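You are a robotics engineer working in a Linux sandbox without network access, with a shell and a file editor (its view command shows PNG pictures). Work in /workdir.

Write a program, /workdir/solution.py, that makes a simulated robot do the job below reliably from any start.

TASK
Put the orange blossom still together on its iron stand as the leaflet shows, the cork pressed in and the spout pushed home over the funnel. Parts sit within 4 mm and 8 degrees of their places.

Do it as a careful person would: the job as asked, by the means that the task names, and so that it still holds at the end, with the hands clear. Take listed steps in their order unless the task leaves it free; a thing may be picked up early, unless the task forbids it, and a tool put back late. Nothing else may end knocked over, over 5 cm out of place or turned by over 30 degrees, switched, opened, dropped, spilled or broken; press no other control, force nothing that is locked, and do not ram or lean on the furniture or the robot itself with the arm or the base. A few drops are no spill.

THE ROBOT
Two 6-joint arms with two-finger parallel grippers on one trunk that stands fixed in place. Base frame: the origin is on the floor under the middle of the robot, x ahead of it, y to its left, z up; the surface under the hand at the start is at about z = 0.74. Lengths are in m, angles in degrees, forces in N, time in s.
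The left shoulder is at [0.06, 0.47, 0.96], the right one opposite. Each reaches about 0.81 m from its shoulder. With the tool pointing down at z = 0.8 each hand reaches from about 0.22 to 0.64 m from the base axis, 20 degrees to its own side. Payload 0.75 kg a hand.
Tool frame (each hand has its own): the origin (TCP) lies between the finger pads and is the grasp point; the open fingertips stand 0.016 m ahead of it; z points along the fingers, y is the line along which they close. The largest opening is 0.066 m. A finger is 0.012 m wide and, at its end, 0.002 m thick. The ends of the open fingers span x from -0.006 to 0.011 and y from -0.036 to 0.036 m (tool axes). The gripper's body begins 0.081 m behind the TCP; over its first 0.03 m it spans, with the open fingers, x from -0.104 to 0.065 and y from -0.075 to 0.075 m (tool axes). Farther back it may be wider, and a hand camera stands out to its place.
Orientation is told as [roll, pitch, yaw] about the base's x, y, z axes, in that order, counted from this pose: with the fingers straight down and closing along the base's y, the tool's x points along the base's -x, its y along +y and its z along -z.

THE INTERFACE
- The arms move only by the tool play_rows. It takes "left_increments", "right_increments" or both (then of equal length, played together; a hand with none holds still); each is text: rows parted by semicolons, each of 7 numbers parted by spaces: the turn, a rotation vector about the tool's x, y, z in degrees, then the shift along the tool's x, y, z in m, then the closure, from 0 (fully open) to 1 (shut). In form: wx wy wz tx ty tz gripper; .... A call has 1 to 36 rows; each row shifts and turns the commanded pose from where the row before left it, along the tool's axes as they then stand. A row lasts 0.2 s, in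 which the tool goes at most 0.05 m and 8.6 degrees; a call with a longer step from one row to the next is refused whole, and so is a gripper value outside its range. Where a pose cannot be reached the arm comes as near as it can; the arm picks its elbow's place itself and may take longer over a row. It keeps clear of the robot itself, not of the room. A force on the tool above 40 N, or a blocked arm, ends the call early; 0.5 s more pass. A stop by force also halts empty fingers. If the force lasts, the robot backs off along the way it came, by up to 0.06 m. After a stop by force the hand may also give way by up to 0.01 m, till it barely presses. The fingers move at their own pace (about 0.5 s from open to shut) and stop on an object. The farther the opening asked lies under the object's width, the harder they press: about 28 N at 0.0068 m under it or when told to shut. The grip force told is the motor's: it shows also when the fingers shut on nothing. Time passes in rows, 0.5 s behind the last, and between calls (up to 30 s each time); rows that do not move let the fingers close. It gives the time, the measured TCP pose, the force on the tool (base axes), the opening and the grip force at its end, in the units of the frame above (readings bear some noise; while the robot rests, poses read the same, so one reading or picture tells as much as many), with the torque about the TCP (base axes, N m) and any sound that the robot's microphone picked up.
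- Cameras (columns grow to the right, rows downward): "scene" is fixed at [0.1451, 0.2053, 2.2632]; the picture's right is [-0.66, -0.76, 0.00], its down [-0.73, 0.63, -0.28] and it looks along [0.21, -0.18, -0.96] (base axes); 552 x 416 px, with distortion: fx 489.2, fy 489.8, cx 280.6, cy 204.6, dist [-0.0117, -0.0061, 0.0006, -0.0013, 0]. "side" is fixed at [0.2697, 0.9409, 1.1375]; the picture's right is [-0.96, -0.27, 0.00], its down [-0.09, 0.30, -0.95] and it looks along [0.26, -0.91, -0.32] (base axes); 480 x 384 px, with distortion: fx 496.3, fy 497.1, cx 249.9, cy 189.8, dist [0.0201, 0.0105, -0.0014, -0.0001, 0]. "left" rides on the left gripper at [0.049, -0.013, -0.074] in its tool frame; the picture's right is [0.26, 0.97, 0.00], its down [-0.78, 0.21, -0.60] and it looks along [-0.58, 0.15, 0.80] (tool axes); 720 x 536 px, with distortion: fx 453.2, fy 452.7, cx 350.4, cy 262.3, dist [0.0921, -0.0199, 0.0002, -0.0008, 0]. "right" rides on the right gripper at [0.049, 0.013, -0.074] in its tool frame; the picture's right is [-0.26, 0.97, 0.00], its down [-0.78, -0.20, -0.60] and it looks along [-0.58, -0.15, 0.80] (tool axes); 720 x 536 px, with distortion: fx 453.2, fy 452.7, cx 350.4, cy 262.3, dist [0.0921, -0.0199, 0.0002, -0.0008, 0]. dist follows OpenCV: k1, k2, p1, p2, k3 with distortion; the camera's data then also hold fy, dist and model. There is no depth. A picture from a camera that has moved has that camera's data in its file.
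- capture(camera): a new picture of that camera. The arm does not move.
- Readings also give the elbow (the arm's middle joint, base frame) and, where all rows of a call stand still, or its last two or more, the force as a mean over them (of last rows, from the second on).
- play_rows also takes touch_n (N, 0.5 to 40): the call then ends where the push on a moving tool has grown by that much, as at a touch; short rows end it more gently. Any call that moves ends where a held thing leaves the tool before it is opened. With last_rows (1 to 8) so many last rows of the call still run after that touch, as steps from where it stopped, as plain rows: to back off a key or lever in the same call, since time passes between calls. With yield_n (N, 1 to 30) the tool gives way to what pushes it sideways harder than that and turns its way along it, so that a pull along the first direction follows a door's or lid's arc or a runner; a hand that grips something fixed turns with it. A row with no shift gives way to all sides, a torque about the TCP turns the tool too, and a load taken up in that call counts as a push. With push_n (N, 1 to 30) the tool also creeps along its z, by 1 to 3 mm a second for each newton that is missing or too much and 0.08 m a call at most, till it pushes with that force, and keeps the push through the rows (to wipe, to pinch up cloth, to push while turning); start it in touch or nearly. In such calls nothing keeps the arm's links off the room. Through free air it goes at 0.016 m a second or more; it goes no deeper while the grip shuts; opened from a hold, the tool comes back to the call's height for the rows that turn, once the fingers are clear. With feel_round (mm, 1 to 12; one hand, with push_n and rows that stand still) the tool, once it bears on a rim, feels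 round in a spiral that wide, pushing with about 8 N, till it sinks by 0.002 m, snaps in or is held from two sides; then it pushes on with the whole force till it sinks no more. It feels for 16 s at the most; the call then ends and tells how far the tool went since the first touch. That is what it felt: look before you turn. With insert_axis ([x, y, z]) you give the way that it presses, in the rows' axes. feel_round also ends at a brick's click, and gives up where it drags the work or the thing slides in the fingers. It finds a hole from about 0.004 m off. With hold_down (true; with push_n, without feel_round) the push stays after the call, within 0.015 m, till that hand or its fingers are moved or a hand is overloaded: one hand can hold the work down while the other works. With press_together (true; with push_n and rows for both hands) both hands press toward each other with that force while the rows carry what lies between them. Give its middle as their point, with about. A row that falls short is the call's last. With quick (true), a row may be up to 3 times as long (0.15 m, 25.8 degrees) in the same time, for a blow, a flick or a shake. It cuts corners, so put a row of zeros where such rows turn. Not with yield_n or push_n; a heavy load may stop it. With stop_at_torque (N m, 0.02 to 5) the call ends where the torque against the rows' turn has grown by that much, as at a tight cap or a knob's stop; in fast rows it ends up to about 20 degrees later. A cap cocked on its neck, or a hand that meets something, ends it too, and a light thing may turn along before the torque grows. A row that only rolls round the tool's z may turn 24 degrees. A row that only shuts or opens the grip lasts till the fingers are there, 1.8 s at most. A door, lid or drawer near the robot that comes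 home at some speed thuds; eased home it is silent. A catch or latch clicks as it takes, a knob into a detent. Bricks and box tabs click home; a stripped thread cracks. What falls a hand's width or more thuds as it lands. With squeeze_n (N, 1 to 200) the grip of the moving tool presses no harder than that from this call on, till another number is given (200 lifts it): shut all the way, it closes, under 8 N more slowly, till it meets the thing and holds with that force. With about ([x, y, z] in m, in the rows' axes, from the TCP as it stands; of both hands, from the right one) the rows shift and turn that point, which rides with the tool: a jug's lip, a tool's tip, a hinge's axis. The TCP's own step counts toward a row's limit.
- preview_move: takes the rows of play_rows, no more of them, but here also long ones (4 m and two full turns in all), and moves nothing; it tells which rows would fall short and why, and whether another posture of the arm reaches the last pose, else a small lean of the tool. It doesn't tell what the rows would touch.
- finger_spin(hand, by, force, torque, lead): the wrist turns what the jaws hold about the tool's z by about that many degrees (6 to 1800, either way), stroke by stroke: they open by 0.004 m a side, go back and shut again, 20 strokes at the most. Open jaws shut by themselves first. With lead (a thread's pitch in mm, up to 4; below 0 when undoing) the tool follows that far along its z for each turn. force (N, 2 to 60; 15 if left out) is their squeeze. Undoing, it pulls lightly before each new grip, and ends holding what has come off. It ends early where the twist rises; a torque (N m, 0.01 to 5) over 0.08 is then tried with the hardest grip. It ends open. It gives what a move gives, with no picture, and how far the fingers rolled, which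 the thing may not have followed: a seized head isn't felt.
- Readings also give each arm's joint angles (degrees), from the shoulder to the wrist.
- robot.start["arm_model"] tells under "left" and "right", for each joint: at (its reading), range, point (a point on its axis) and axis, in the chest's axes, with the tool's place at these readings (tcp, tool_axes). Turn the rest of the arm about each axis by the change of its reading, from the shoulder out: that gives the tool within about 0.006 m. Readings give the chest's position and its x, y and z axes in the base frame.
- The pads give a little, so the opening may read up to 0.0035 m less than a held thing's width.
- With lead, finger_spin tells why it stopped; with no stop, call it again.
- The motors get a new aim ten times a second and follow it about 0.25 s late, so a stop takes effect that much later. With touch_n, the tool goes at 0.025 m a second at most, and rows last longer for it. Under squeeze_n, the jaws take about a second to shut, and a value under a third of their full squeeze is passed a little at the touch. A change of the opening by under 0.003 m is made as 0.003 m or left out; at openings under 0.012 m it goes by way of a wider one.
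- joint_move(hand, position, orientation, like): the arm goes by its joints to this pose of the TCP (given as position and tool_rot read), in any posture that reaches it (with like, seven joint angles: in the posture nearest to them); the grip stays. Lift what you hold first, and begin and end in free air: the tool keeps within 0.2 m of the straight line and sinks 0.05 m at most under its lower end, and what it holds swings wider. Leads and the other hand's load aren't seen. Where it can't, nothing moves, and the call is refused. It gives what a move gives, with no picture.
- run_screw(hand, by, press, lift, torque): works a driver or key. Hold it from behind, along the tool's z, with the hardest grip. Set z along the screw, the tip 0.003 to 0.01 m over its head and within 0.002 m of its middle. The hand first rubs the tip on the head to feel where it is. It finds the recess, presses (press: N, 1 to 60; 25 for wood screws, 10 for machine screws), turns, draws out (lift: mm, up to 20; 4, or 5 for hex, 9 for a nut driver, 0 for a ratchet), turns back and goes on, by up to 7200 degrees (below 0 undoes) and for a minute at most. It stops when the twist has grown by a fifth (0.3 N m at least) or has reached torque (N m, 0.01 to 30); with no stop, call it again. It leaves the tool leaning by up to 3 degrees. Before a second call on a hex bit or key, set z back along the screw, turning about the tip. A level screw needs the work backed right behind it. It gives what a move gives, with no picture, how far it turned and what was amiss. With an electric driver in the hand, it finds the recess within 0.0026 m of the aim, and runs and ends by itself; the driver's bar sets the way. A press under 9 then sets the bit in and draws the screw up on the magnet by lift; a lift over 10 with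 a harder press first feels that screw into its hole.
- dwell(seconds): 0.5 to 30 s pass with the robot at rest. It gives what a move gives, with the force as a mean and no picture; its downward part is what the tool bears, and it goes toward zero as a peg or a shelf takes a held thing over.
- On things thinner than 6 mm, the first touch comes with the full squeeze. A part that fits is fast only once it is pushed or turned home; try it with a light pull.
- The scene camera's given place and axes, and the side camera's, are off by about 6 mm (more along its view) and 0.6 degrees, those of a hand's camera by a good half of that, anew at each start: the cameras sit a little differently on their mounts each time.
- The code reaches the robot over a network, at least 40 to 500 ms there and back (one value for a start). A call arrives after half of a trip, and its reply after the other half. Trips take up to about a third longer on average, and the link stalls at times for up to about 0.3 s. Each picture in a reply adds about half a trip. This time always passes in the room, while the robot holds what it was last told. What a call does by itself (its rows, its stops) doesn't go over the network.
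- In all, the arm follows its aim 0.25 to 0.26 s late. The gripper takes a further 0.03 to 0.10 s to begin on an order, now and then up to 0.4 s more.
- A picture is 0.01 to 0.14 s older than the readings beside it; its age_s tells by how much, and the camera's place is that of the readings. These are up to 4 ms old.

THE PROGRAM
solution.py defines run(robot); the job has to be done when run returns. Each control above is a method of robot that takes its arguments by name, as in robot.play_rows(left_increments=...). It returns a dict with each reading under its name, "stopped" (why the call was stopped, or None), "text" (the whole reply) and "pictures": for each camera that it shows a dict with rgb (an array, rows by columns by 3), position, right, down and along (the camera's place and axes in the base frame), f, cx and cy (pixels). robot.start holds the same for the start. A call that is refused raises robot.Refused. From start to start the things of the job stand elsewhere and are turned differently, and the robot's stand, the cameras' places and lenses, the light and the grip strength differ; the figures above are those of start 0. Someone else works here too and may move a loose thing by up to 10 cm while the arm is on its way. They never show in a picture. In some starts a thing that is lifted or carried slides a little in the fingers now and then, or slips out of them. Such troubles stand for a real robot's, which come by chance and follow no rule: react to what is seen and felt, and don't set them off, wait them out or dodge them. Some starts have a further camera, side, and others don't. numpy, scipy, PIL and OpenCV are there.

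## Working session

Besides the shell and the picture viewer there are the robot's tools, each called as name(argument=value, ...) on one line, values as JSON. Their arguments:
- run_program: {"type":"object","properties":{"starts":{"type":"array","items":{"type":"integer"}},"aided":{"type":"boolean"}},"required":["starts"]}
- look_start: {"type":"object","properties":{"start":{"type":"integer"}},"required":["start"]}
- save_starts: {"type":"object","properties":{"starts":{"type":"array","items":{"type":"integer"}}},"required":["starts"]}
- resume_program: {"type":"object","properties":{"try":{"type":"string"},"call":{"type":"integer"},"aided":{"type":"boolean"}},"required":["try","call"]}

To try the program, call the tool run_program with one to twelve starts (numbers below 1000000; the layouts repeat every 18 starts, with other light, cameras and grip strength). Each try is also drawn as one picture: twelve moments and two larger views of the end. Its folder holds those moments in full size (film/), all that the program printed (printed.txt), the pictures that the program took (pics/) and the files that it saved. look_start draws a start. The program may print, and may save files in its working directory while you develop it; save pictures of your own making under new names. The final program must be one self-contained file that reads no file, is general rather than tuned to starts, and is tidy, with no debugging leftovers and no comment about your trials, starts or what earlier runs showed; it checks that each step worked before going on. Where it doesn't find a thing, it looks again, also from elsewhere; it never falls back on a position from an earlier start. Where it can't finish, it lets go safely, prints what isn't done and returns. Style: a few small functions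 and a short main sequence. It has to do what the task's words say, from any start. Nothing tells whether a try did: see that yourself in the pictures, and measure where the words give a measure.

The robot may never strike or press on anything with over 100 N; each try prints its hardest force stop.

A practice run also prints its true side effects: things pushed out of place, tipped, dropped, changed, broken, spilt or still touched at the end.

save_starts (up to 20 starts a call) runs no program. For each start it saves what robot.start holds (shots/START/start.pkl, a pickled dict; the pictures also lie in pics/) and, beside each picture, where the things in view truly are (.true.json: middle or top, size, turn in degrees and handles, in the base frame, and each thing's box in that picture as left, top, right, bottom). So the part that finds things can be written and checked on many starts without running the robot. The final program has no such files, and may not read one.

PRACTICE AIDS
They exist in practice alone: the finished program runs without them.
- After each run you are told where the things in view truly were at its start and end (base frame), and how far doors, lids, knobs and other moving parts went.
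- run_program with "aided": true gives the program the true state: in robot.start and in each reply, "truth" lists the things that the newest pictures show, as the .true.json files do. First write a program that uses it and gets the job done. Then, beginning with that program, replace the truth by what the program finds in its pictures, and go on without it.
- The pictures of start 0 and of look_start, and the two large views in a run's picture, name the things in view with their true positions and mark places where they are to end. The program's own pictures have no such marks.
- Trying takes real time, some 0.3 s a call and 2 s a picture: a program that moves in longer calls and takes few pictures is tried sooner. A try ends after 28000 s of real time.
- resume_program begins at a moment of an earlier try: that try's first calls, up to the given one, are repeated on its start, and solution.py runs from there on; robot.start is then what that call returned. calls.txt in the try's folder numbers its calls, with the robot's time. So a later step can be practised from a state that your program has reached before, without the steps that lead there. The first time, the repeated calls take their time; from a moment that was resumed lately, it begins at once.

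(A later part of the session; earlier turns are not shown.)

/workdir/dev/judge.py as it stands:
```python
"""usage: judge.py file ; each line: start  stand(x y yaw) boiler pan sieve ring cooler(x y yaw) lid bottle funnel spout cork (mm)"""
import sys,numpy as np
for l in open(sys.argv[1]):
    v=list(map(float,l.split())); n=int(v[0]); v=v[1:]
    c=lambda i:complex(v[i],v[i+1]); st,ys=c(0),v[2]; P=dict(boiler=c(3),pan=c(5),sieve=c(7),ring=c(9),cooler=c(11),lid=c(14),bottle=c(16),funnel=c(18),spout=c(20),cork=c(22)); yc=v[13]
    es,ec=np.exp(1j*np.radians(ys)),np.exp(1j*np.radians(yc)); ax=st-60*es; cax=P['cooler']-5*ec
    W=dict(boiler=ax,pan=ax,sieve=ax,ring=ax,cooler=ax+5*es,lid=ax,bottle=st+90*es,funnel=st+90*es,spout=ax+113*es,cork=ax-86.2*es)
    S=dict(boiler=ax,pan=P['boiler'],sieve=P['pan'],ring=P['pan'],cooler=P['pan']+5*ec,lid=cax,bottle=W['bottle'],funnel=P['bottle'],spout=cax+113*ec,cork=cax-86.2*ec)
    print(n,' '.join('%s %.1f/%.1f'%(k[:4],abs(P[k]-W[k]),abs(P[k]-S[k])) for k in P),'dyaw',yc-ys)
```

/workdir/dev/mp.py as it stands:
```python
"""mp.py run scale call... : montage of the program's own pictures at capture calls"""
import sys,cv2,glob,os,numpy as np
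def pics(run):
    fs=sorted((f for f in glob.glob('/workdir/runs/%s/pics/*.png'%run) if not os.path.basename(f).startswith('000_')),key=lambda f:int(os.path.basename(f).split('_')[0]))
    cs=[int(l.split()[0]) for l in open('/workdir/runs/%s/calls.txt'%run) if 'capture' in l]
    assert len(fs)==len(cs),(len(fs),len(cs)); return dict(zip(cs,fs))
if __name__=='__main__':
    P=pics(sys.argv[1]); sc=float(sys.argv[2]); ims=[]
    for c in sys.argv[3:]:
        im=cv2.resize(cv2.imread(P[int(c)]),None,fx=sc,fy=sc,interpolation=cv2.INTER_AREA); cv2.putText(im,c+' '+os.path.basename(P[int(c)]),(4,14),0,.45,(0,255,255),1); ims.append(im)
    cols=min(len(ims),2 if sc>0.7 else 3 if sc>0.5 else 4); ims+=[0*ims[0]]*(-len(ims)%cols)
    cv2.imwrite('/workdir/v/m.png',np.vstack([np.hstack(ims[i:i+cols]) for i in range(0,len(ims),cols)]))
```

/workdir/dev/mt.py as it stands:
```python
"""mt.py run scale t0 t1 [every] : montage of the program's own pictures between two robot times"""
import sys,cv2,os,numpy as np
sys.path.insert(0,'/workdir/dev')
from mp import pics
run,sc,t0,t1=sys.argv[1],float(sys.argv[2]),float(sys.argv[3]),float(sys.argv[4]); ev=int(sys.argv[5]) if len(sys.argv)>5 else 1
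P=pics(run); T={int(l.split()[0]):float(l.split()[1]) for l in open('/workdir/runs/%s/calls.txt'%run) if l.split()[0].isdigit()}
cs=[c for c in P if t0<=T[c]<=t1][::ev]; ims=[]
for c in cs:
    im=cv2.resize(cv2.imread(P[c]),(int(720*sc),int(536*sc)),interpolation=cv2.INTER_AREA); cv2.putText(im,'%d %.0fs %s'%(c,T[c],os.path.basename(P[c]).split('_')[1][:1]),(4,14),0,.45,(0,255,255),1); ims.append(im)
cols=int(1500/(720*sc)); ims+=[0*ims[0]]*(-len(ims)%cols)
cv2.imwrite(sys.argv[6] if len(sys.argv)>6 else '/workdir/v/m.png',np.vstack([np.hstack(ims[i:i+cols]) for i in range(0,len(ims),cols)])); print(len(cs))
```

run_program(starts=[213,231,232,233,234,235,239,242,244])

```text
start 213: the program ran to its end; ended at 1527 s after 628 calls; force stops 0; side effects: none; picture: runs/036_start213/film.png
truly, at the start (base frame, m): iron stand middle [0.566, -0.059, 0.748], turned 93.0 degrees; copper boiler middle [0.425, 0.372, 0.79], turned -153.0 degrees; blossom pan middle [0.637, 0.349, 0.776], turned -100.0 degrees; sieve disc middle [0.339, 0.141, 0.755], turned 166.0 degrees; cork ring middle [0.562, 0.172, 0.745], turned -91.0 degrees; copper cooler middle [0.674, -0.412, 0.792], turned -3.0 degrees; copper lid middle [0.436, -0.466, 0.765], turned -50.0 degrees; blossom water bottle middle [0.341, -0.318, 0.792], turned -79.0 degrees; tin funnel middle [0.49, -0.281, 0.763], turned 72.0 degrees; spout pipe middle [0.346, -0.006, 0.748], turned -73.0 degrees; cork stopper middle [0.278, -0.218, 0.753], turned -100.0 degrees; stopper block middle [0.335, -0.2, 0.749], turned -90.0 degrees; funnel block middle [0.345, -0.115, 0.751], turned -90.0 degrees
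truly, at the end (base frame, m): iron stand middle [0.487, 0.034, 0.748], turned 85.0 degrees; copper boiler middle [0.483, -0.026, 0.795], turned 36.0 degrees; blossom pan middle [0.482, -0.026, 0.869], turned -119.0 degrees; sieve disc middle [0.482, -0.027, 0.864], turned 21.0 degrees; cork ring middle [0.483, -0.026, 0.907], turned -107.0 degrees; copper cooler middle [0.483, -0.022, 0.947], turned 83.0 degrees; copper lid middle [0.482, -0.027, 1.018], turned -137.0 degrees; blossom water bottle middle [0.495, 0.124, 0.797], turned 159.0 degrees; tin funnel middle [0.494, 0.124, 0.854], turned -57.0 degrees; spout pipe middle [0.494, 0.086, 0.916], turned 83.0 degrees; cork stopper middle [0.473, -0.112, 0.978], turned -91.0 degrees; stopper block middle [0.337, -0.197, 0.749], turned -90.0 degrees
Trying again: the cork isn't where it was.

start 231: the program ran to its end; ended at 1438 s after 621 calls; force stops 0; side effects: none; picture: runs/036_start231/film.png
truly, at the start (base frame, m): iron stand middle [0.566, -0.059, 0.748], turned 93.0 degrees; copper boiler middle [0.426, 0.372, 0.79], turned -153.0 degrees; blossom pan middle [0.638, 0.349, 0.776], turned -100.0 degrees; sieve disc middle [0.339, 0.141, 0.755], turned 166.0 degrees; cork ring middle [0.562, 0.172, 0.745], turned -91.0 degrees; copper cooler middle [0.674, -0.412, 0.792], turned -3.0 degrees; copper lid middle [0.436, -0.466, 0.765], turned -50.0 degrees; blossom water bottle middle [0.341, -0.318, 0.792], turned -79.0 degrees; tin funnel middle [0.49, -0.281, 0.763], turned 72.0 degrees; spout pipe middle [0.346, -0.006, 0.748], turned -73.0 degrees; cork stopper middle [0.278, -0.218, 0.753], turned -100.0 degrees; stopper block middle [0.335, -0.2, 0.749], turned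 -90.0 degrees; funnel block middle [0.345, -0.115, 0.751], turned -90.0 degrees
truly, at the end (base frame, m): iron stand middle [0.484, 0.035, 0.748], turned 84.0 degrees; copper boiler middle [0.478, -0.023, 0.795], turned 27.0 degrees; blossom pan middle [0.478, -0.022, 0.869], turned -132.0 degrees; sieve disc middle [0.478, -0.023, 0.864], turned -80.0 degrees; cork ring middle [0.478, -0.022, 0.907], turned 49.0 degrees; copper cooler middle [0.479, -0.018, 0.947], turned 83.0 degrees; copper lid middle [0.479, -0.023, 1.018], turned -98.0 degrees; blossom water bottle middle [0.493, 0.123, 0.797], turned -125.0 degrees; tin funnel middle [0.494, 0.123, 0.854], turned -42.0 degrees; spout pipe middle [0.493, 0.09, 0.916], turned 83.0 degrees; cork stopper middle [0.468, -0.108, 0.978], turned -1.0 degrees; stopper block middle [0.335, -0.2, 0.749], turned -90.0 degrees

start 232: the program ran to its end; ended at 1600 s after 691 calls; force stops 0; side effects: none; picture: runs/036_start232/film.png
truly, at the start (base frame, m): iron stand middle [0.537, -0.093, 0.748], turned -12.0 degrees; copper boiler middle [0.401, 0.286, 0.79], turned -92.0 degrees; blossom pan middle [0.623, 0.33, 0.776], turned -34.0 degrees; sieve disc middle [0.375, 0.113, 0.755], turned 83.0 degrees; cork ring middle [0.586, 0.126, 0.745], turned -90.0 degrees; copper cooler middle [0.607, -0.505, 0.792], turned -74.0 degrees; copper lid middle [0.395, -0.514, 0.765], turned -17.0 degrees; blossom water bottle middle [0.514, -0.311, 0.792], turned -87.0 degrees; tin funnel middle [0.44, -0.248, 0.763], turned 86.0 degrees; spout pipe middle [0.324, -0.092, 0.748], turned -58.0 degrees; cork stopper middle [0.362, -0.382, 0.753], turned 158.0 degrees; stopper block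 middle [0.335, -0.3, 0.749], turned -90.0 degrees; funnel block middle [0.345, -0.215, 0.751], turned -90.0 degrees; leaflet middle [0.822, -0.186, 0.873], turned -88.0 degrees
truly, at the end (base frame, m): iron stand middle [0.503, 0.025, 0.748], turned 68.0 degrees; copper boiler middle [0.481, -0.03, 0.795], turned -19.0 degrees; blossom pan middle [0.482, -0.032, 0.869], turned -44.0 degrees; sieve disc middle [0.482, -0.033, 0.864], turned 157.0 degrees; cork ring middle [0.482, -0.032, 0.907], turned -112.0 degrees; copper cooler middle [0.483, -0.03, 0.947], turned 68.0 degrees; copper lid middle [0.481, -0.034, 1.018], turned -76.0 degrees; blossom water bottle middle [0.535, 0.107, 0.797], turned -107.0 degrees; tin funnel middle [0.535, 0.108, 0.854], turned -66.0 degrees; spout pipe middle [0.523, 0.072, 0.916], turned 68.0 degrees; cork stopper middle [0.449, -0.113, 0.978], turned 178.0 degrees; stopper block middle [0.335, -0.3, 0.749], turned -90.0 degrees; funnel block middle [0.345, -0.215, 0.751], turned -90.0 degrees

start 233: the program ran to its end; ended at 1633 s after 665 calls; force stops 0; side effects: none; picture: runs/036_start233/film.png
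truly, at the start (base frame, m): iron stand middle [0.504, -0.019, 0.748], turned -93.0 degrees; copper boiler middle [0.44, 0.438, 0.79], turned 18.0 degrees; blossom pan middle [0.686, 0.383, 0.776], turned 161.0 degrees; sieve disc middle [0.323, 0.169, 0.755], turned 120.0 degrees; cork ring middle [0.489, 0.241, 0.745], turned 178.0 degrees; copper cooler middle [0.624, -0.396, 0.792], turned 169.0 degrees; copper lid middle [0.407, -0.457, 0.765], turned -75.0 degrees; blossom water bottle middle [0.498, -0.262, 0.792], turned 95.0 degrees; tin funnel middle [0.654, -0.138, 0.763], turned -144.0 degrees; spout pipe middle [0.329, -0.027, 0.748], turned -82.0 degrees; cork stopper middle [0.344, -0.318, 0.753], turned 179.0 degrees; stopper block middle [0.335, -0.2, 0.749], turned -90.0 degrees; funnel block middle [0.345, -0.115, 0.751], turned -90.0 degrees
truly, at the end (base frame, m): iron stand middle [0.507, 0.017, 0.748], turned 64.0 degrees; copper boiler middle [0.483, -0.036, 0.795], turned -150.0 degrees; blossom pan middle [0.482, -0.037, 0.869], turned 150.0 degrees; sieve disc middle [0.482, -0.038, 0.864], turned -27.0 degrees; cork ring middle [0.483, -0.036, 0.907], turned -114.0 degrees; copper cooler middle [0.484, -0.033, 0.947], turned 65.0 degrees; copper lid middle [0.482, -0.037, 1.018], turned -132.0 degrees; blossom water bottle middle [0.546, 0.098, 0.797], turned 69.0 degrees; tin funnel middle [0.546, 0.098, 0.854], turned -68.0 degrees; spout pipe middle [0.529, 0.066, 0.916], turned 65.0 degrees; cork stopper middle [0.446, -0.115, 0.978], turned 53.0 degrees; stopper block middle [0.335, -0.2, 0.749], turned -90.0 degrees

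start 234: the program ran to its end; ended at 1714 s after 805 calls; force stops 0; side effects: none; picture: runs/036_start234/film.png
truly, at the start (base frame, m): iron stand middle [0.606, -0.096, 0.748], turned -112.0 degrees; copper boiler middle [0.44, 0.423, 0.79], turned -140.0 degrees; blossom pan middle [0.648, 0.439, 0.776], turned 84.0 degrees; sieve disc middle [0.421, 0.169, 0.755], turned -87.0 degrees; cork ring middle [0.598, 0.165, 0.745], turned -86.0 degrees; copper cooler middle [0.663, -0.433, 0.792], turned -52.0 degrees; copper lid middle [0.447, -0.598, 0.765], turned -80.0 degrees; blossom water bottle middle [0.437, -0.405, 0.792], turned -40.0 degrees; tin funnel middle [0.433, 0.028, 0.763], turned -2.0 degrees; spout pipe middle [0.424, -0.06, 0.748], turned -104.0 degrees; cork stopper middle [0.483, -0.261, 0.753], turned 39.0 degrees; stopper block middle [0.385, -0.25, 0.749], turned -90.0 degrees; funnel block middle [0.395, -0.165, 0.751], turned -90.0 degrees
truly, at the end (base frame, m): iron stand middle [0.471, 0.033, 0.748], turned 88.0 degrees; copper boiler middle [0.47, -0.027, 0.795], turned 34.0 degrees; blossom pan middle [0.472, -0.028, 0.869], turned 57.0 degrees; sieve disc middle [0.473, -0.029, 0.864], turned 126.0 degrees; cork ring middle [0.473, -0.028, 0.907], turned -127.0 degrees; copper cooler middle [0.472, -0.024, 0.947], turned 88.0 degrees; copper lid middle [0.471, -0.028, 1.018], turned -140.0 degrees; blossom water bottle middle [0.475, 0.122, 0.797], turned -124.0 degrees; tin funnel middle [0.475, 0.122, 0.854], turned -57.0 degrees; spout pipe middle [0.475, 0.085, 0.916], turned 88.0 degrees; cork stopper middle [0.469, -0.114, 0.978], turned 159.0 degrees; stopper block middle [0.385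, -0.25, 0.749], turned -90.0 degrees

start 235: the program ran to its end; ended at 1797 s after 771 calls; force stops 0; side effects: none; picture: runs/036_start235/film.png
truly, at the start (base frame, m): iron stand middle [0.626, -0.074, 0.748], turned -92.0 degrees; copper boiler middle [0.403, 0.346, 0.79], turned 84.0 degrees; blossom pan middle [0.613, 0.393, 0.776], turned -7.0 degrees; sieve disc middle [0.43, 0.079, 0.755], turned -174.0 degrees; cork ring middle [0.596, 0.162, 0.745], turned -97.0 degrees; copper cooler middle [0.789, -0.435, 0.792], turned 14.0 degrees; copper lid middle [0.496, -0.557, 0.765], turned -56.0 degrees; blossom water bottle middle [0.474, -0.261, 0.792], turned 117.0 degrees; tin funnel middle [0.464, -0.386, 0.763], turned -139.0 degrees; spout pipe middle [0.487, -0.07, 0.748], turned -112.0 degrees; cork stopper middle [0.589, -0.257, 0.753], turned 144.0 degrees; funnel block middle [0.395, -0.165, 0.751], turned -90.0 degrees; stopper block middle [0.385, -0.25, 0.749], turned -90.0 degrees
truly, at the end (base frame, m): iron stand middle [0.492, 0.024, 0.748], turned 85.0 degrees; copper boiler middle [0.488, -0.036, 0.795], turned -95.0 degrees; blossom pan middle [0.488, -0.035, 0.869], turned 18.0 degrees; sieve disc middle [0.489, -0.033, 0.864], turned 134.0 degrees; cork ring middle [0.49, -0.034, 0.907], turned -85.0 degrees; copper cooler middle [0.491, -0.031, 0.947], turned 85.0 degrees; copper lid middle [0.49, -0.035, 1.018], turned -103.0 degrees; blossom water bottle middle [0.498, 0.114, 0.797], turned 76.0 degrees; tin funnel middle [0.498, 0.114, 0.854], turned 179.0 degrees; spout pipe middle [0.5, 0.078, 0.916], turned 85.0 degrees; cork stopper middle [0.483, -0.121, 0.978], turned -70.0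 degrees; stopper block middle [0.385, -0.25, 0.749], turned -90.0 degrees
Trying again: the arm stopped (stopped in row 5 (right hand): the held thing left the tool; the commanded pose is now the measured one).

start 239: the program ran to its end; ended at 1452 s after 678 calls; force stops 0; side effects: none; picture: runs/036_start239/film.png
truly, at the start (base frame, m): iron stand middle [0.513, -0.057, 0.748], turned -56.0 degrees; copper boiler middle [0.449, 0.47, 0.79], turned -102.0 degrees; blossom pan middle [0.66, 0.447, 0.776], turned -170.0 degrees; sieve disc middle [0.374, 0.286, 0.755], turned -114.0 degrees; cork ring middle [0.573, 0.218, 0.745], turned -84.0 degrees; copper cooler middle [0.631, -0.309, 0.792], turned -4.0 degrees; copper lid middle [0.369, -0.422, 0.765], turned 74.0 degrees; blossom water bottle middle [0.418, -0.25, 0.792], turned -10.0 degrees; tin funnel middle [0.298, -0.058, 0.756], turned -57.0 degrees; spout pipe middle [0.306, 0.094, 0.748], turned -94.0 degrees; cork stopper middle [0.293, -0.32, 0.753], turned -123.0 degrees; stopper block middle [0.335, -0.15, 0.749], turned -90.0 degrees; funnel block middle [0.345, -0.065, 0.751], turned -90.0 degrees
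truly, at the end (base frame, m): iron stand middle [0.51, 0.03, 0.748], turned 71.0 degrees; copper boiler middle [0.492, -0.027, 0.795], turned 82.0 degrees; blossom pan middle [0.491, -0.026, 0.869], turned 169.0 degrees; sieve disc middle [0.491, -0.027, 0.864], turned 85.0 degrees; cork ring middle [0.492, -0.027, 0.907], turned -11.0 degrees; copper cooler middle [0.493, -0.023, 0.947], turned 71.0 degrees; copper lid middle [0.491, -0.027, 1.018], turned -5.0 degrees; blossom water bottle middle [0.54, 0.115, 0.797], turned -10.0 degrees; tin funnel middle [0.539, 0.114, 0.854], turned 46.0 degrees; spout pipe middle [0.528, 0.08, 0.916], turned 71.0 degrees; cork stopper middle [0.464, -0.108, 0.978], turned 117.0 degrees
Trying again: the stand isn't where it was.

start 242: the program ran to its end; ended at 1630 s after 768 calls; force stops 0; side effects: none; picture: runs/036_start242/film.png
truly, at the start (base frame, m): iron stand middle [0.62, -0.06, 0.748], turned 101.0 degrees; copper boiler middle [0.44, 0.44, 0.79], turned 10.0 degrees; blossom pan middle [0.638, 0.425, 0.776], turned -91.0 degrees; sieve disc middle [0.399, 0.219, 0.755], turned -169.0 degrees; cork ring middle [0.604, 0.239, 0.745], turned 162.0 degrees; copper cooler middle [0.66, -0.339, 0.792], turned 170.0 degrees; copper lid middle [0.406, -0.491, 0.765], turned 173.0 degrees; blossom water bottle middle [0.492, -0.261, 0.792], turned -117.0 degrees; tin funnel middle [0.472, -0.019, 0.763], turned 32.0 degrees; spout pipe middle [0.408, 0.084, 0.748], turned -76.0 degrees; cork stopper middle [0.362, -0.262, 0.753], turned -86.0 degrees; funnel block middle [0.395, -0.065, 0.751], turned -90.0 degrees; stopper block middle [0.385, -0.15, 0.749], turned -90.0 degrees
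truly, at the end (base frame, m): iron stand middle [0.515, 0.045, 0.748], turned 80.0 degrees; copper boiler middle [0.505, -0.012, 0.795], turned -163.0 degrees; blossom pan middle [0.505, -0.012, 0.869], turned -102.0 degrees; sieve disc middle [0.503, -0.012, 0.864], turned 43.0 degrees; cork ring middle [0.504, -0.012, 0.907], turned -165.0 degrees; copper cooler middle [0.504, -0.009, 0.947], turned 81.0 degrees; copper lid middle [0.503, -0.014, 1.018], turned 103.0 degrees; blossom water bottle middle [0.53, 0.135, 0.797], turned 144.0 degrees; tin funnel middle [0.531, 0.134, 0.854], turned -11.0 degrees; spout pipe middle [0.522, 0.098, 0.916], turned 81.0 degrees; cork stopper middle [0.49, -0.098, 0.978], turned 96.0 degrees
Trying again: the stand isn't where it was.

start 244: the program ran to its end; ended at 1404 s after 593 calls; force stops 0; side effects: none; picture: runs/036_start244/film.png
truly, at the start (base frame, m): iron stand middle [0.517, -0.001, 0.748], turned -1.0 degrees; copper boiler middle [0.435, 0.592, 0.79], turned 164.0 degrees; blossom pan middle [0.648, 0.495, 0.776], turned -106.0 degrees; sieve disc middle [0.37, 0.271, 0.755], turned 35.0 degrees; cork ring middle [0.567, 0.3, 0.745], turned -87.0 degrees; copper cooler middle [0.637, -0.326, 0.792], turned 85.0 degrees; copper lid middle [0.467, -0.401, 0.765], turned 177.0 degrees; blossom water bottle middle [0.339, -0.291, 0.792], turned -106.0 degrees; tin funnel middle [0.414, -0.147, 0.763], turned -4.0 degrees; spout pipe middle [0.335, 0.084, 0.748], turned -79.0 degrees; cork stopper middle [0.318, -0.184, 0.753], turned 5.0 degrees; stopper block middle [0.335, -0.1, 0.749], turned -90.0 degrees; funnel block middle [0.345, -0.015, 0.751], turned -90.0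 degrees
truly, at the end (base frame, m): iron stand middle [0.494, 0.026, 0.748], turned 70.0 degrees; copper boiler middle [0.476, -0.031, 0.795], turned 153.0 degrees; blossom pan middle [0.477, -0.03, 0.869], turned -141.0 degrees; sieve disc middle [0.478, -0.03, 0.864], turned 157.0 degrees; cork ring middle [0.477, -0.03, 0.907], turned -36.0 degrees; copper cooler middle [0.479, -0.026, 0.947], turned 71.0 degrees; copper lid middle [0.477, -0.03, 1.018], turned 101.0 degrees; blossom water bottle middle [0.524, 0.112, 0.797], turned -5.0 degrees; tin funnel middle [0.525, 0.112, 0.854], turned 180.0 degrees; spout pipe middle [0.513, 0.077, 0.916], turned 71.0 degrees; cork stopper middle [0.449, -0.111, 0.978], turned -113.0 degrees
Trying again: the arm stopped (stopped in row 6 (left hand): the held thing left the tool; the commanded pose is now the measured one).
```

```bash
cd /workdir; cat > /tmp/b36.txt <<'E'
213 487 34 85 483 -26 482 -26 482 -27 483 -26 483 -22 83 482 -27 495 124 494 124 494 86 473 -112
231 484 35 84 478 -23 478 -22 478 -23 478 -22 479 -18 83 479 -23 493 123 494 123 493 90 468 -108
232 503 25 68 481 -30 482 -32 482 -33 482 -32 483 -30 68 481 -34 535 107 535 108 523 72 449 -113
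233 507 17 64 483 -36 482 -37 482 -38 483 -36 484 -33 65 482 -37 546 98 546 98 529 66 446 -115
234 471 33 88 470 -27 472 -28 473 -29 473 -28 472 -24 88 471 -28 475 122 475 122 475 85 469 -114
235 492 24 85 488 -36 488 -35 489 -33 490 -34 491 -31 85 490 -35 498 114 498 114 500 78 483 -121
239 510 30 71 492 -27 491 -26 491 -27 492 -27 493 -23 71 491 -27 540 115 539 114 528 80 464 -108
242 515 45 80 505 -12 505 -12 503 -12 504 -12 504 -9 81 503 -14 530 135 531 134 522 98 490 -98
244 494 26 70 476 -31 477 -30 478 -30 477 -30 479 -26 71 477 -30 524 112 525 112 513 77 449 -111
E
python3 dev/judge.py /tmp/b36.txt; cmp solution.py runs/036_start244/solution.py && echo same; python3 - <<'E'
import cv2,numpy as np
ims=[]
for s in (213,231,232,233,234,235,239,242,244):
    im=cv2.imread('/workdir/runs/036_start%d/film.png'%s)[400:600,960:1280]; im=cv2.resize(im,None,fx=1.5,fy=1.5); cv2.putText(im,str(s),(4,40),0,.7,(0,255,255),2); ims.append(im)
cv2.imwrite('/workdir/v/m.png',np.vstack([np.hstack(ims[i:i+3]) for i in (0,3,6)]))
E
python3 dev/mt.py 036_start235 0.2 700 1800 1 /workdir/v/m1.png; python3 dev/mt.py 036_start244 0.2 350 1410 1 /workdir/v/m2.png
```

```text
213 boil 1.3/1.3 pan 0.3/1.0 siev 1.2/1.0 ring 1.3/1.0 cool 1.4/1.0 lid 1.2/0.4 bott 0.4/0.4 funn 0.9/1.0 spou 2.5/2.3 cork 1.3/1.2 dyaw -2.0
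231 boil 1.7/1.7 pan 2.7/1.0 siev 1.7/1.0 ring 2.7/0.0 cool 1.9/1.0 lid 2.1/0.6 bott 1.6/1.6 funn 1.6/1.0 spou 4.1/1.2 cork 2.5/0.5 dyaw -1.0
232 boil 0.8/0.8 pan 2.0/2.2 siev 2.8/1.0 ring 2.0/0.0 cool 4.1/2.8 lid 3.4/0.6 bott 2.2/2.2 funn 1.8/1.0 spou 2.1/1.9 cork 2.6/1.6 dyaw 0.0
233 boil 2.5/2.5 pan 1.3/1.4 siev 1.7/1.0 ring 2.5/1.4 cool 1.2/0.5 lid 1.3/0.5 bott 0.5/0.5 funn 0.5/0.0 spou 1.8/1.3 cork 3.1/0.9 dyaw 1.0
234 boil 1.1/1.1 pan 3.3/2.2 siev 4.6/1.4 ring 4.2/1.0 cool 3.6/1.0 lid 2.3/1.3 bott 1.3/1.3 funn 1.3/0.0 spou 2.4/1.3 cork 3.2/1.2 dyaw 0.0
235 boil 1.3/1.3 pan 1.5/1.0 siev 3.6/2.2 ring 3.7/2.2 cool 3.8/2.7 lid 3.3/1.1 bott 1.9/1.9 funn 1.9/0.0 spou 3.6/1.5 cork 3.8/0.9 dyaw 0.0
239 boil 1.6/1.6 pan 0.9/1.4 siev 0.6/1.0 ring 1.6/1.4 cool 1.3/1.8 lid 0.6/0.8 bott 0.7/0.7 funn 1.1/1.4 spou 0.8/0.9 cork 1.6/1.4 dyaw 0.0
242 boil 2.1/2.1 pan 2.1/0.0 siev 2.6/2.0 ring 2.2/1.0 cool 1.5/2.6 lid 1.6/0.2 bott 1.5/1.5 funn 0.5/1.4 spou 2.3/1.2 cork 1.1/1.1 dyaw 1.0
244 boil 2.6/2.6 pan 3.5/1.4 siev 4.5/1.0 ring 3.5/0.0 cool 3.8/0.8 lid 3.5/0.8 bott 1.6/1.6 funn 1.4/1.0 spou 1.5/1.5 cork 5.0/1.3 dyaw 1.0
same
199
173
```

View /workdir/v/m.png

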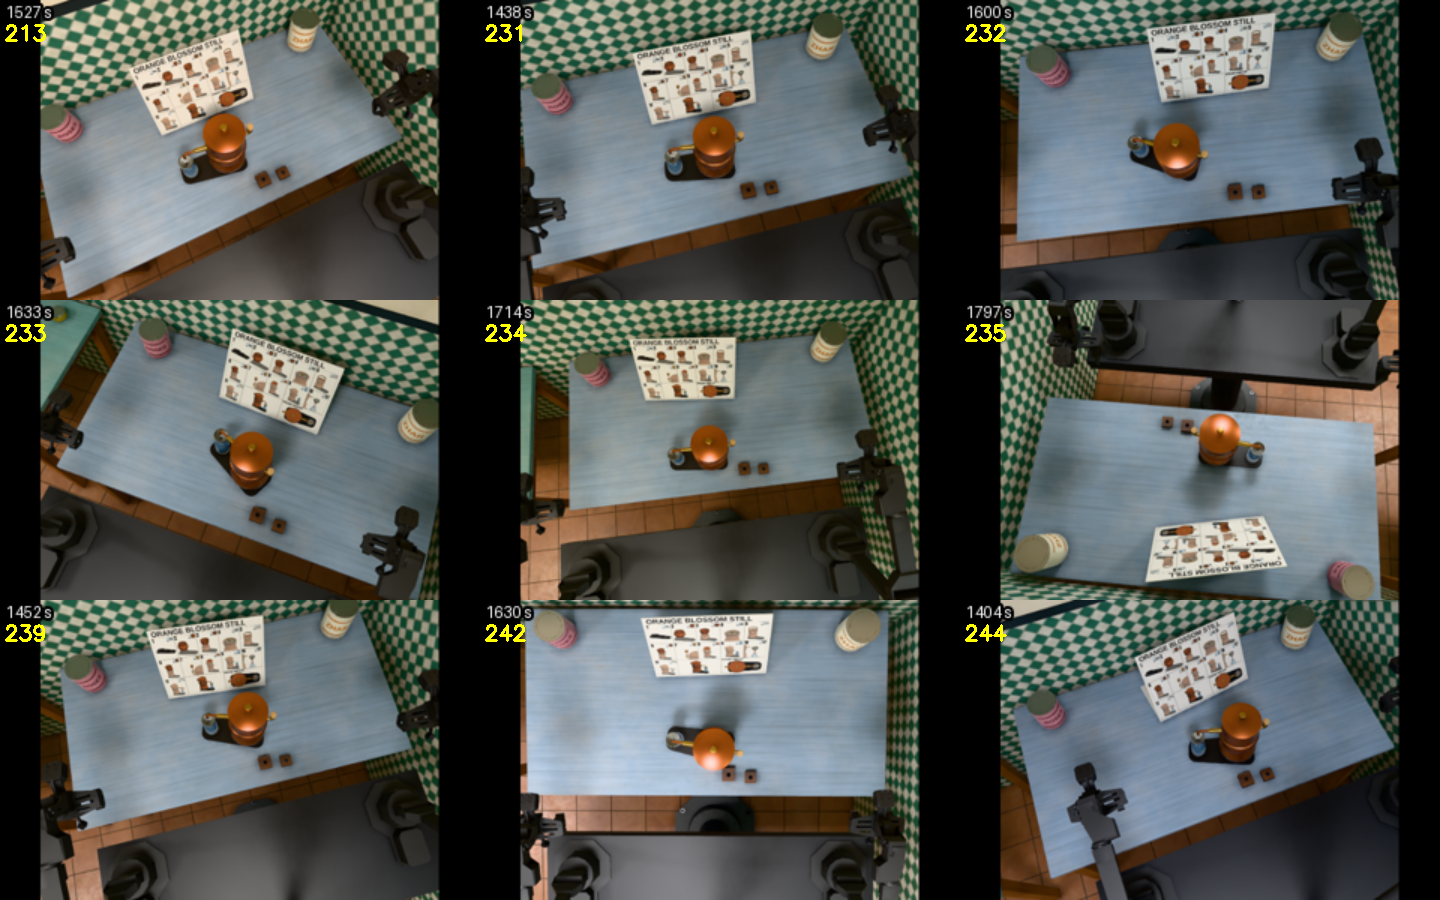

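View /workdir/v/m1.png

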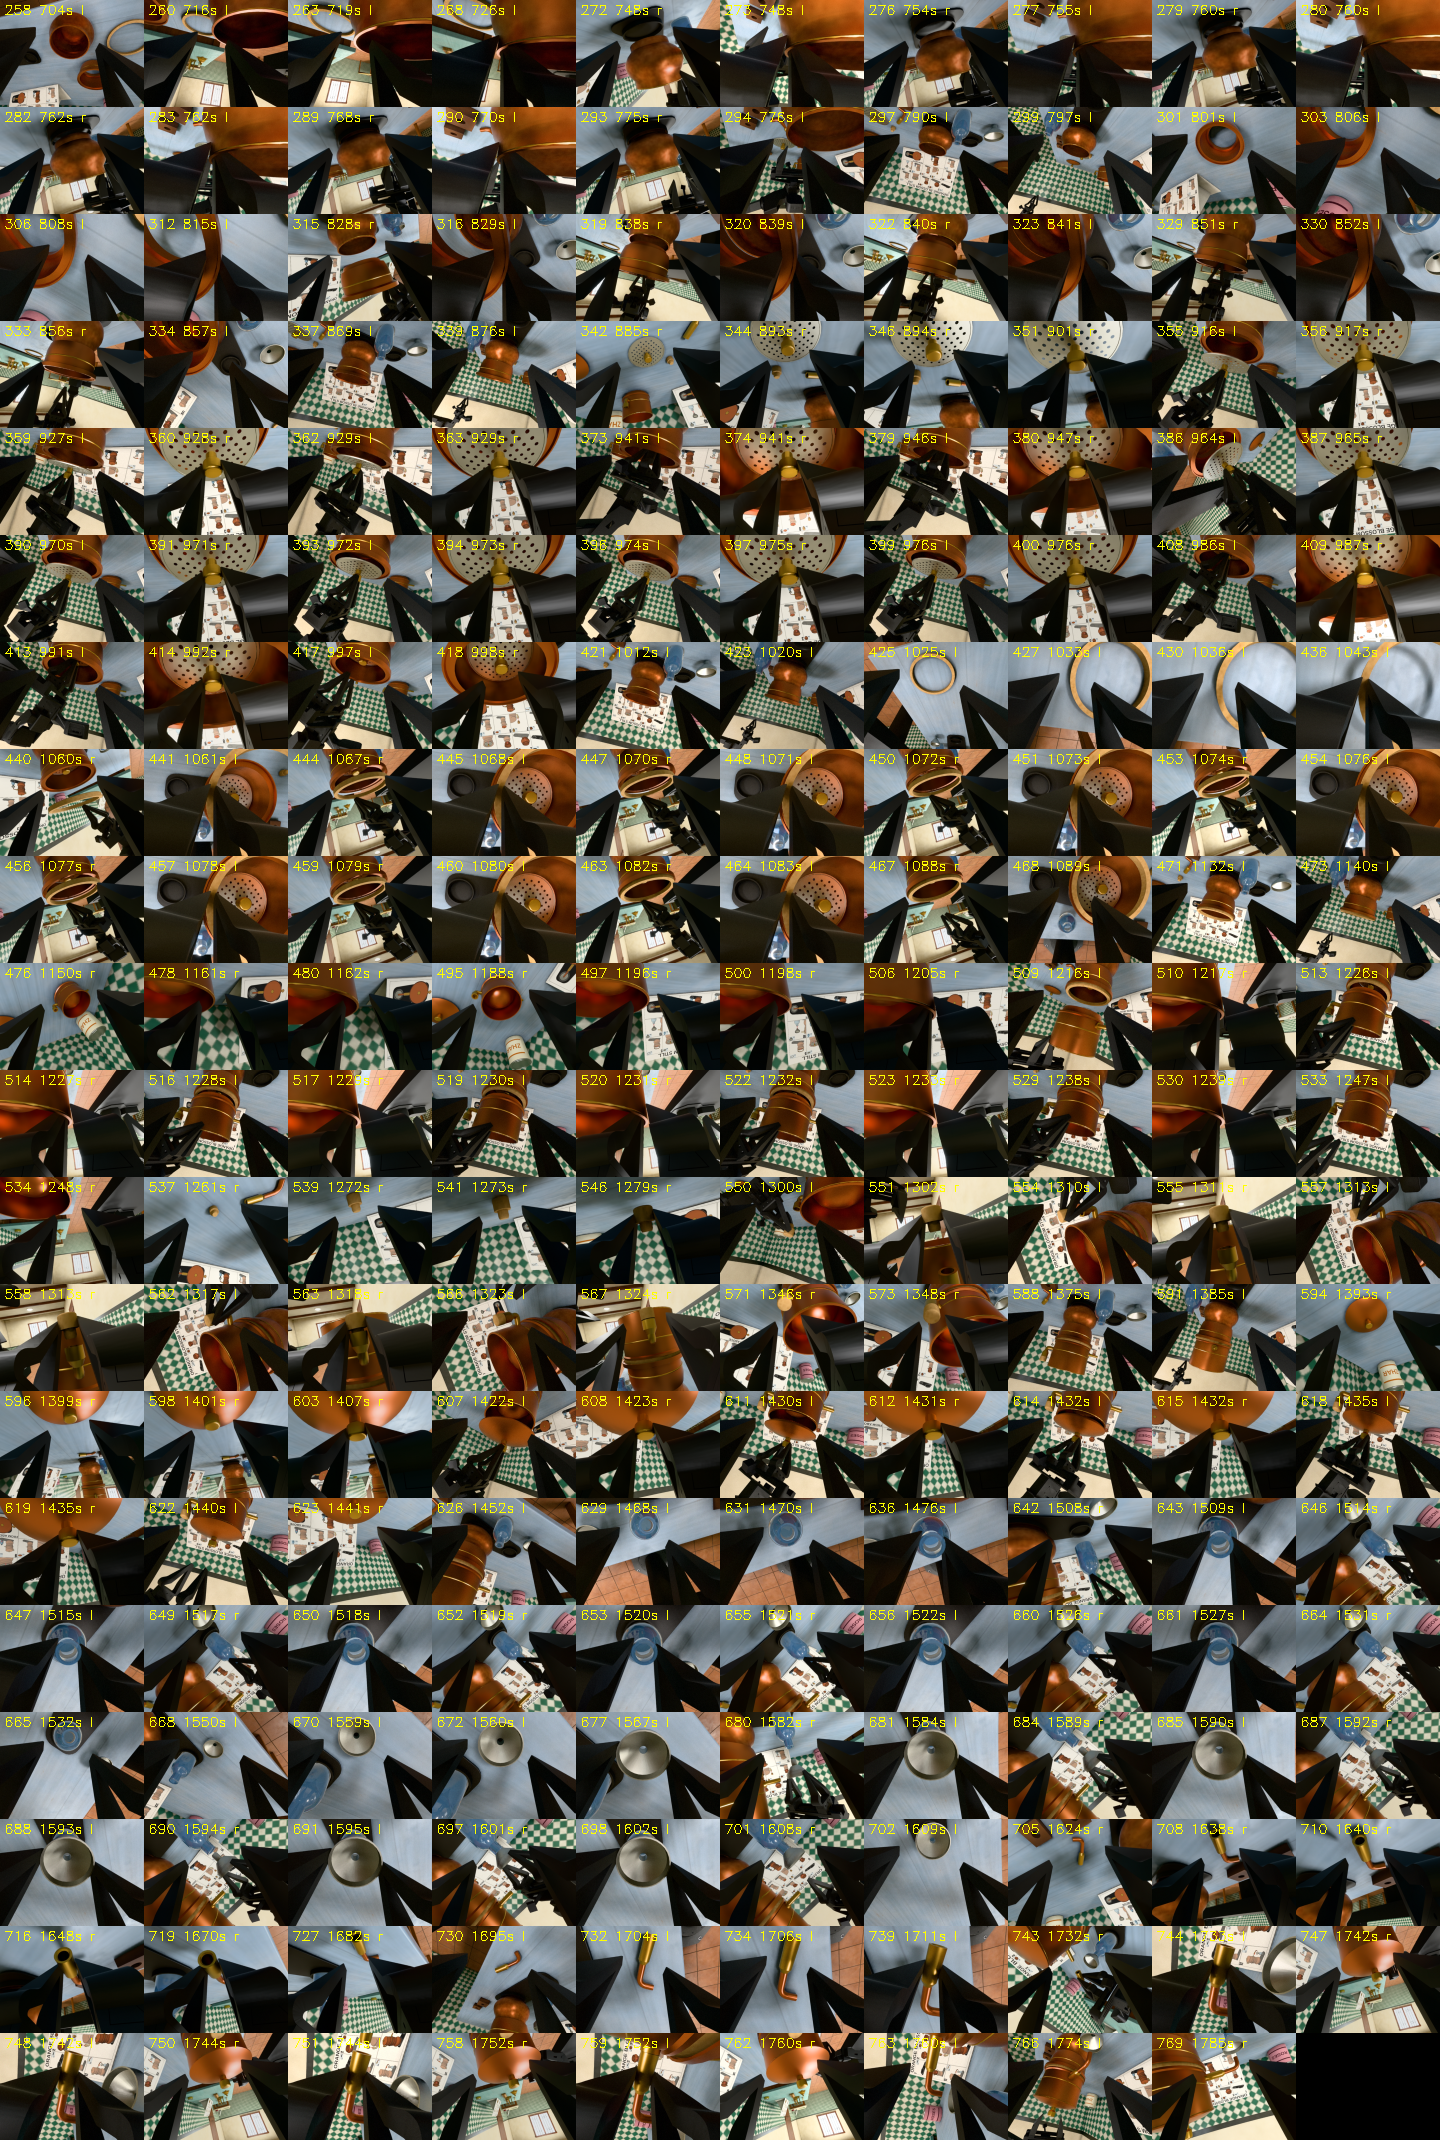

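View /workdir/v/m2.png

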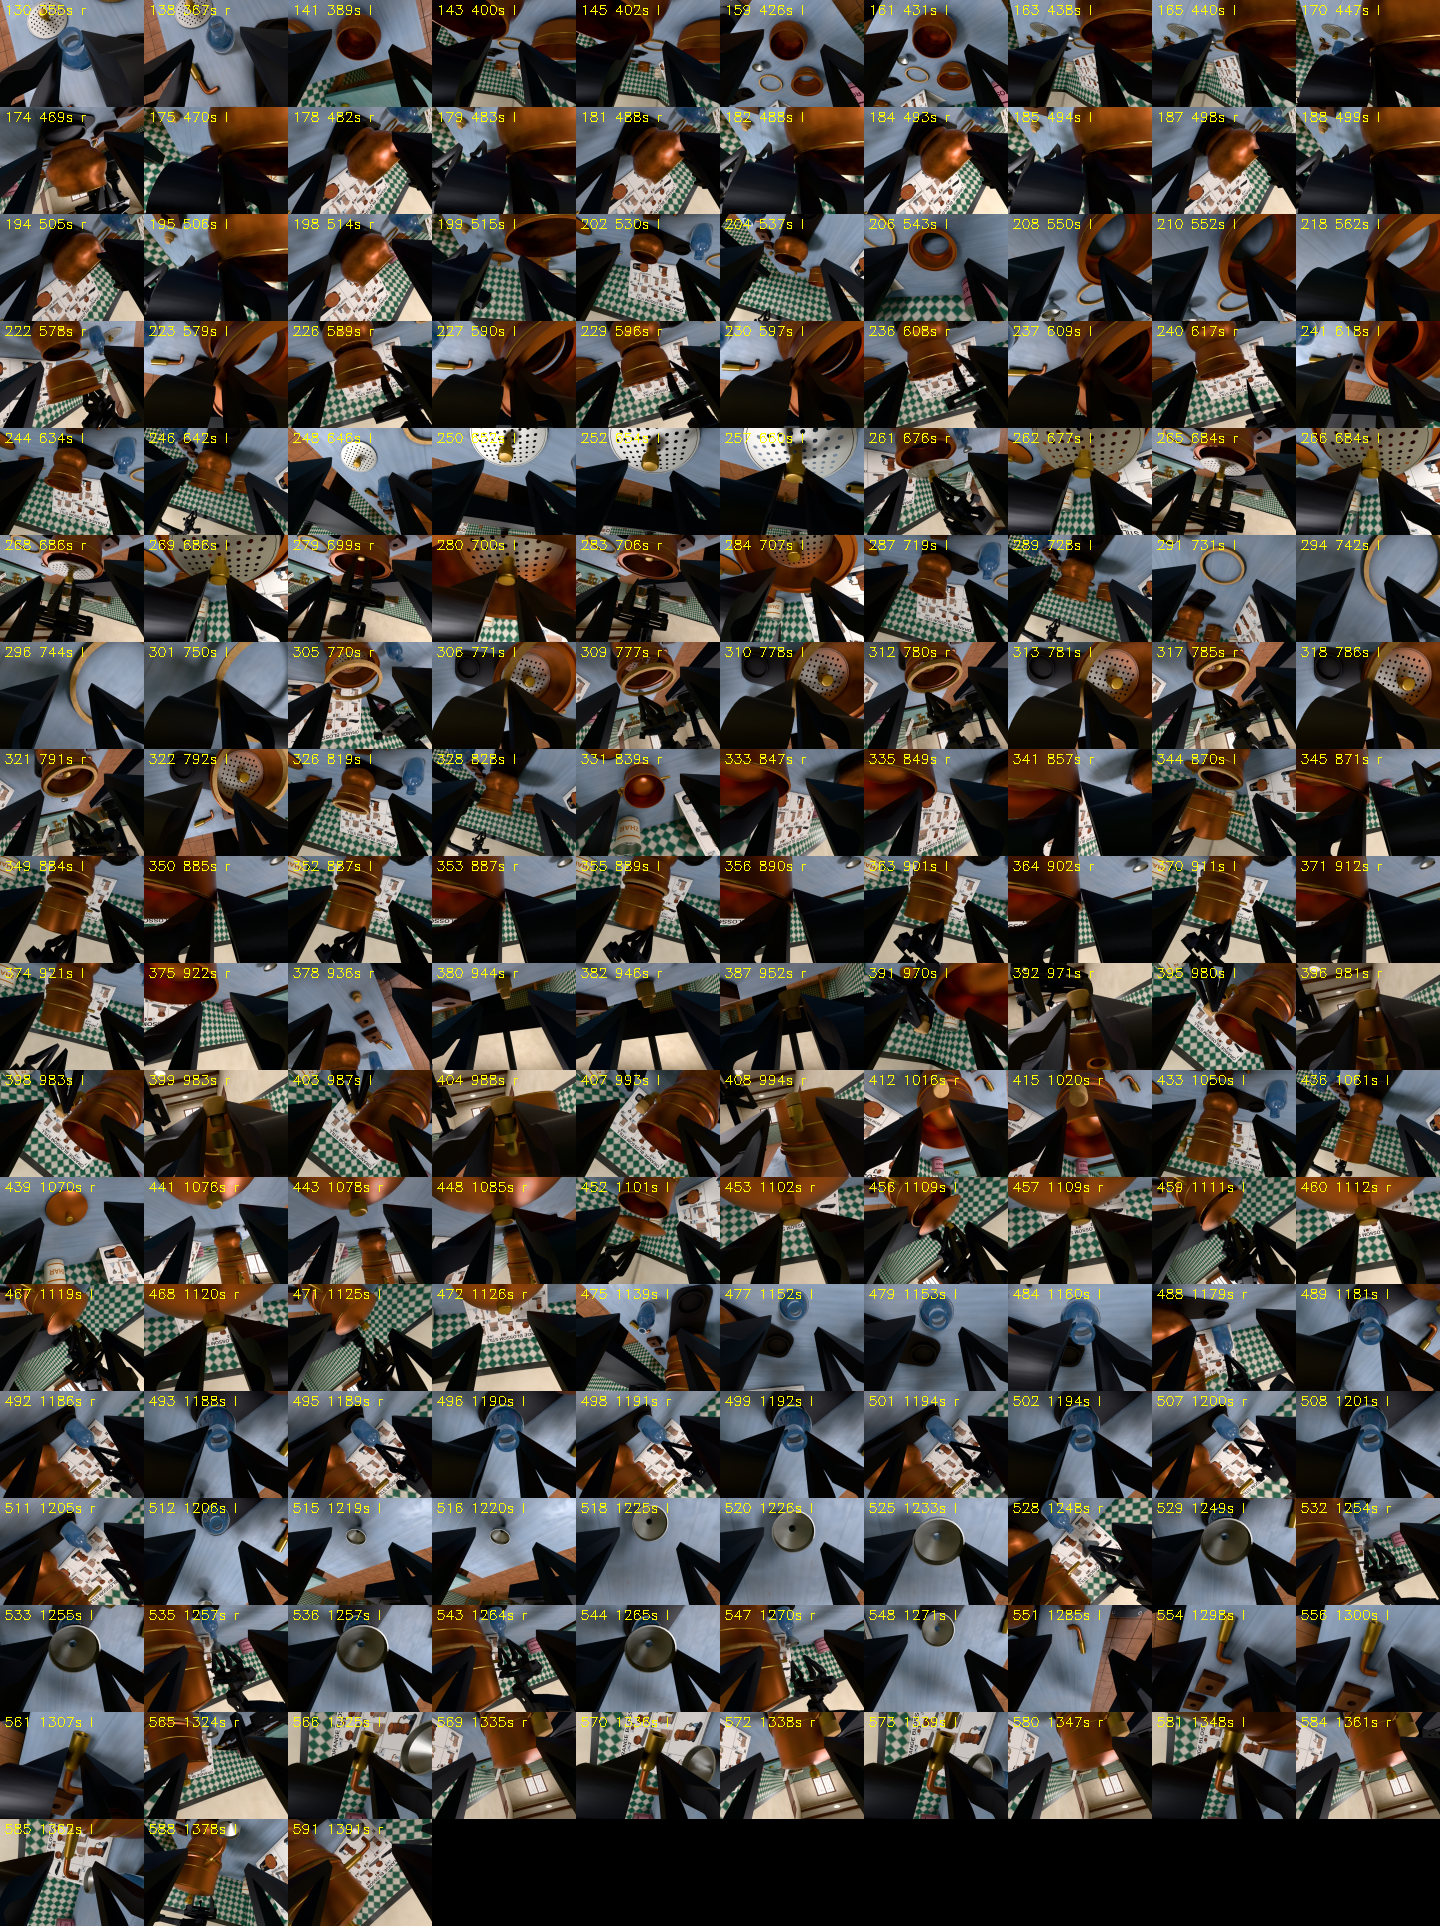

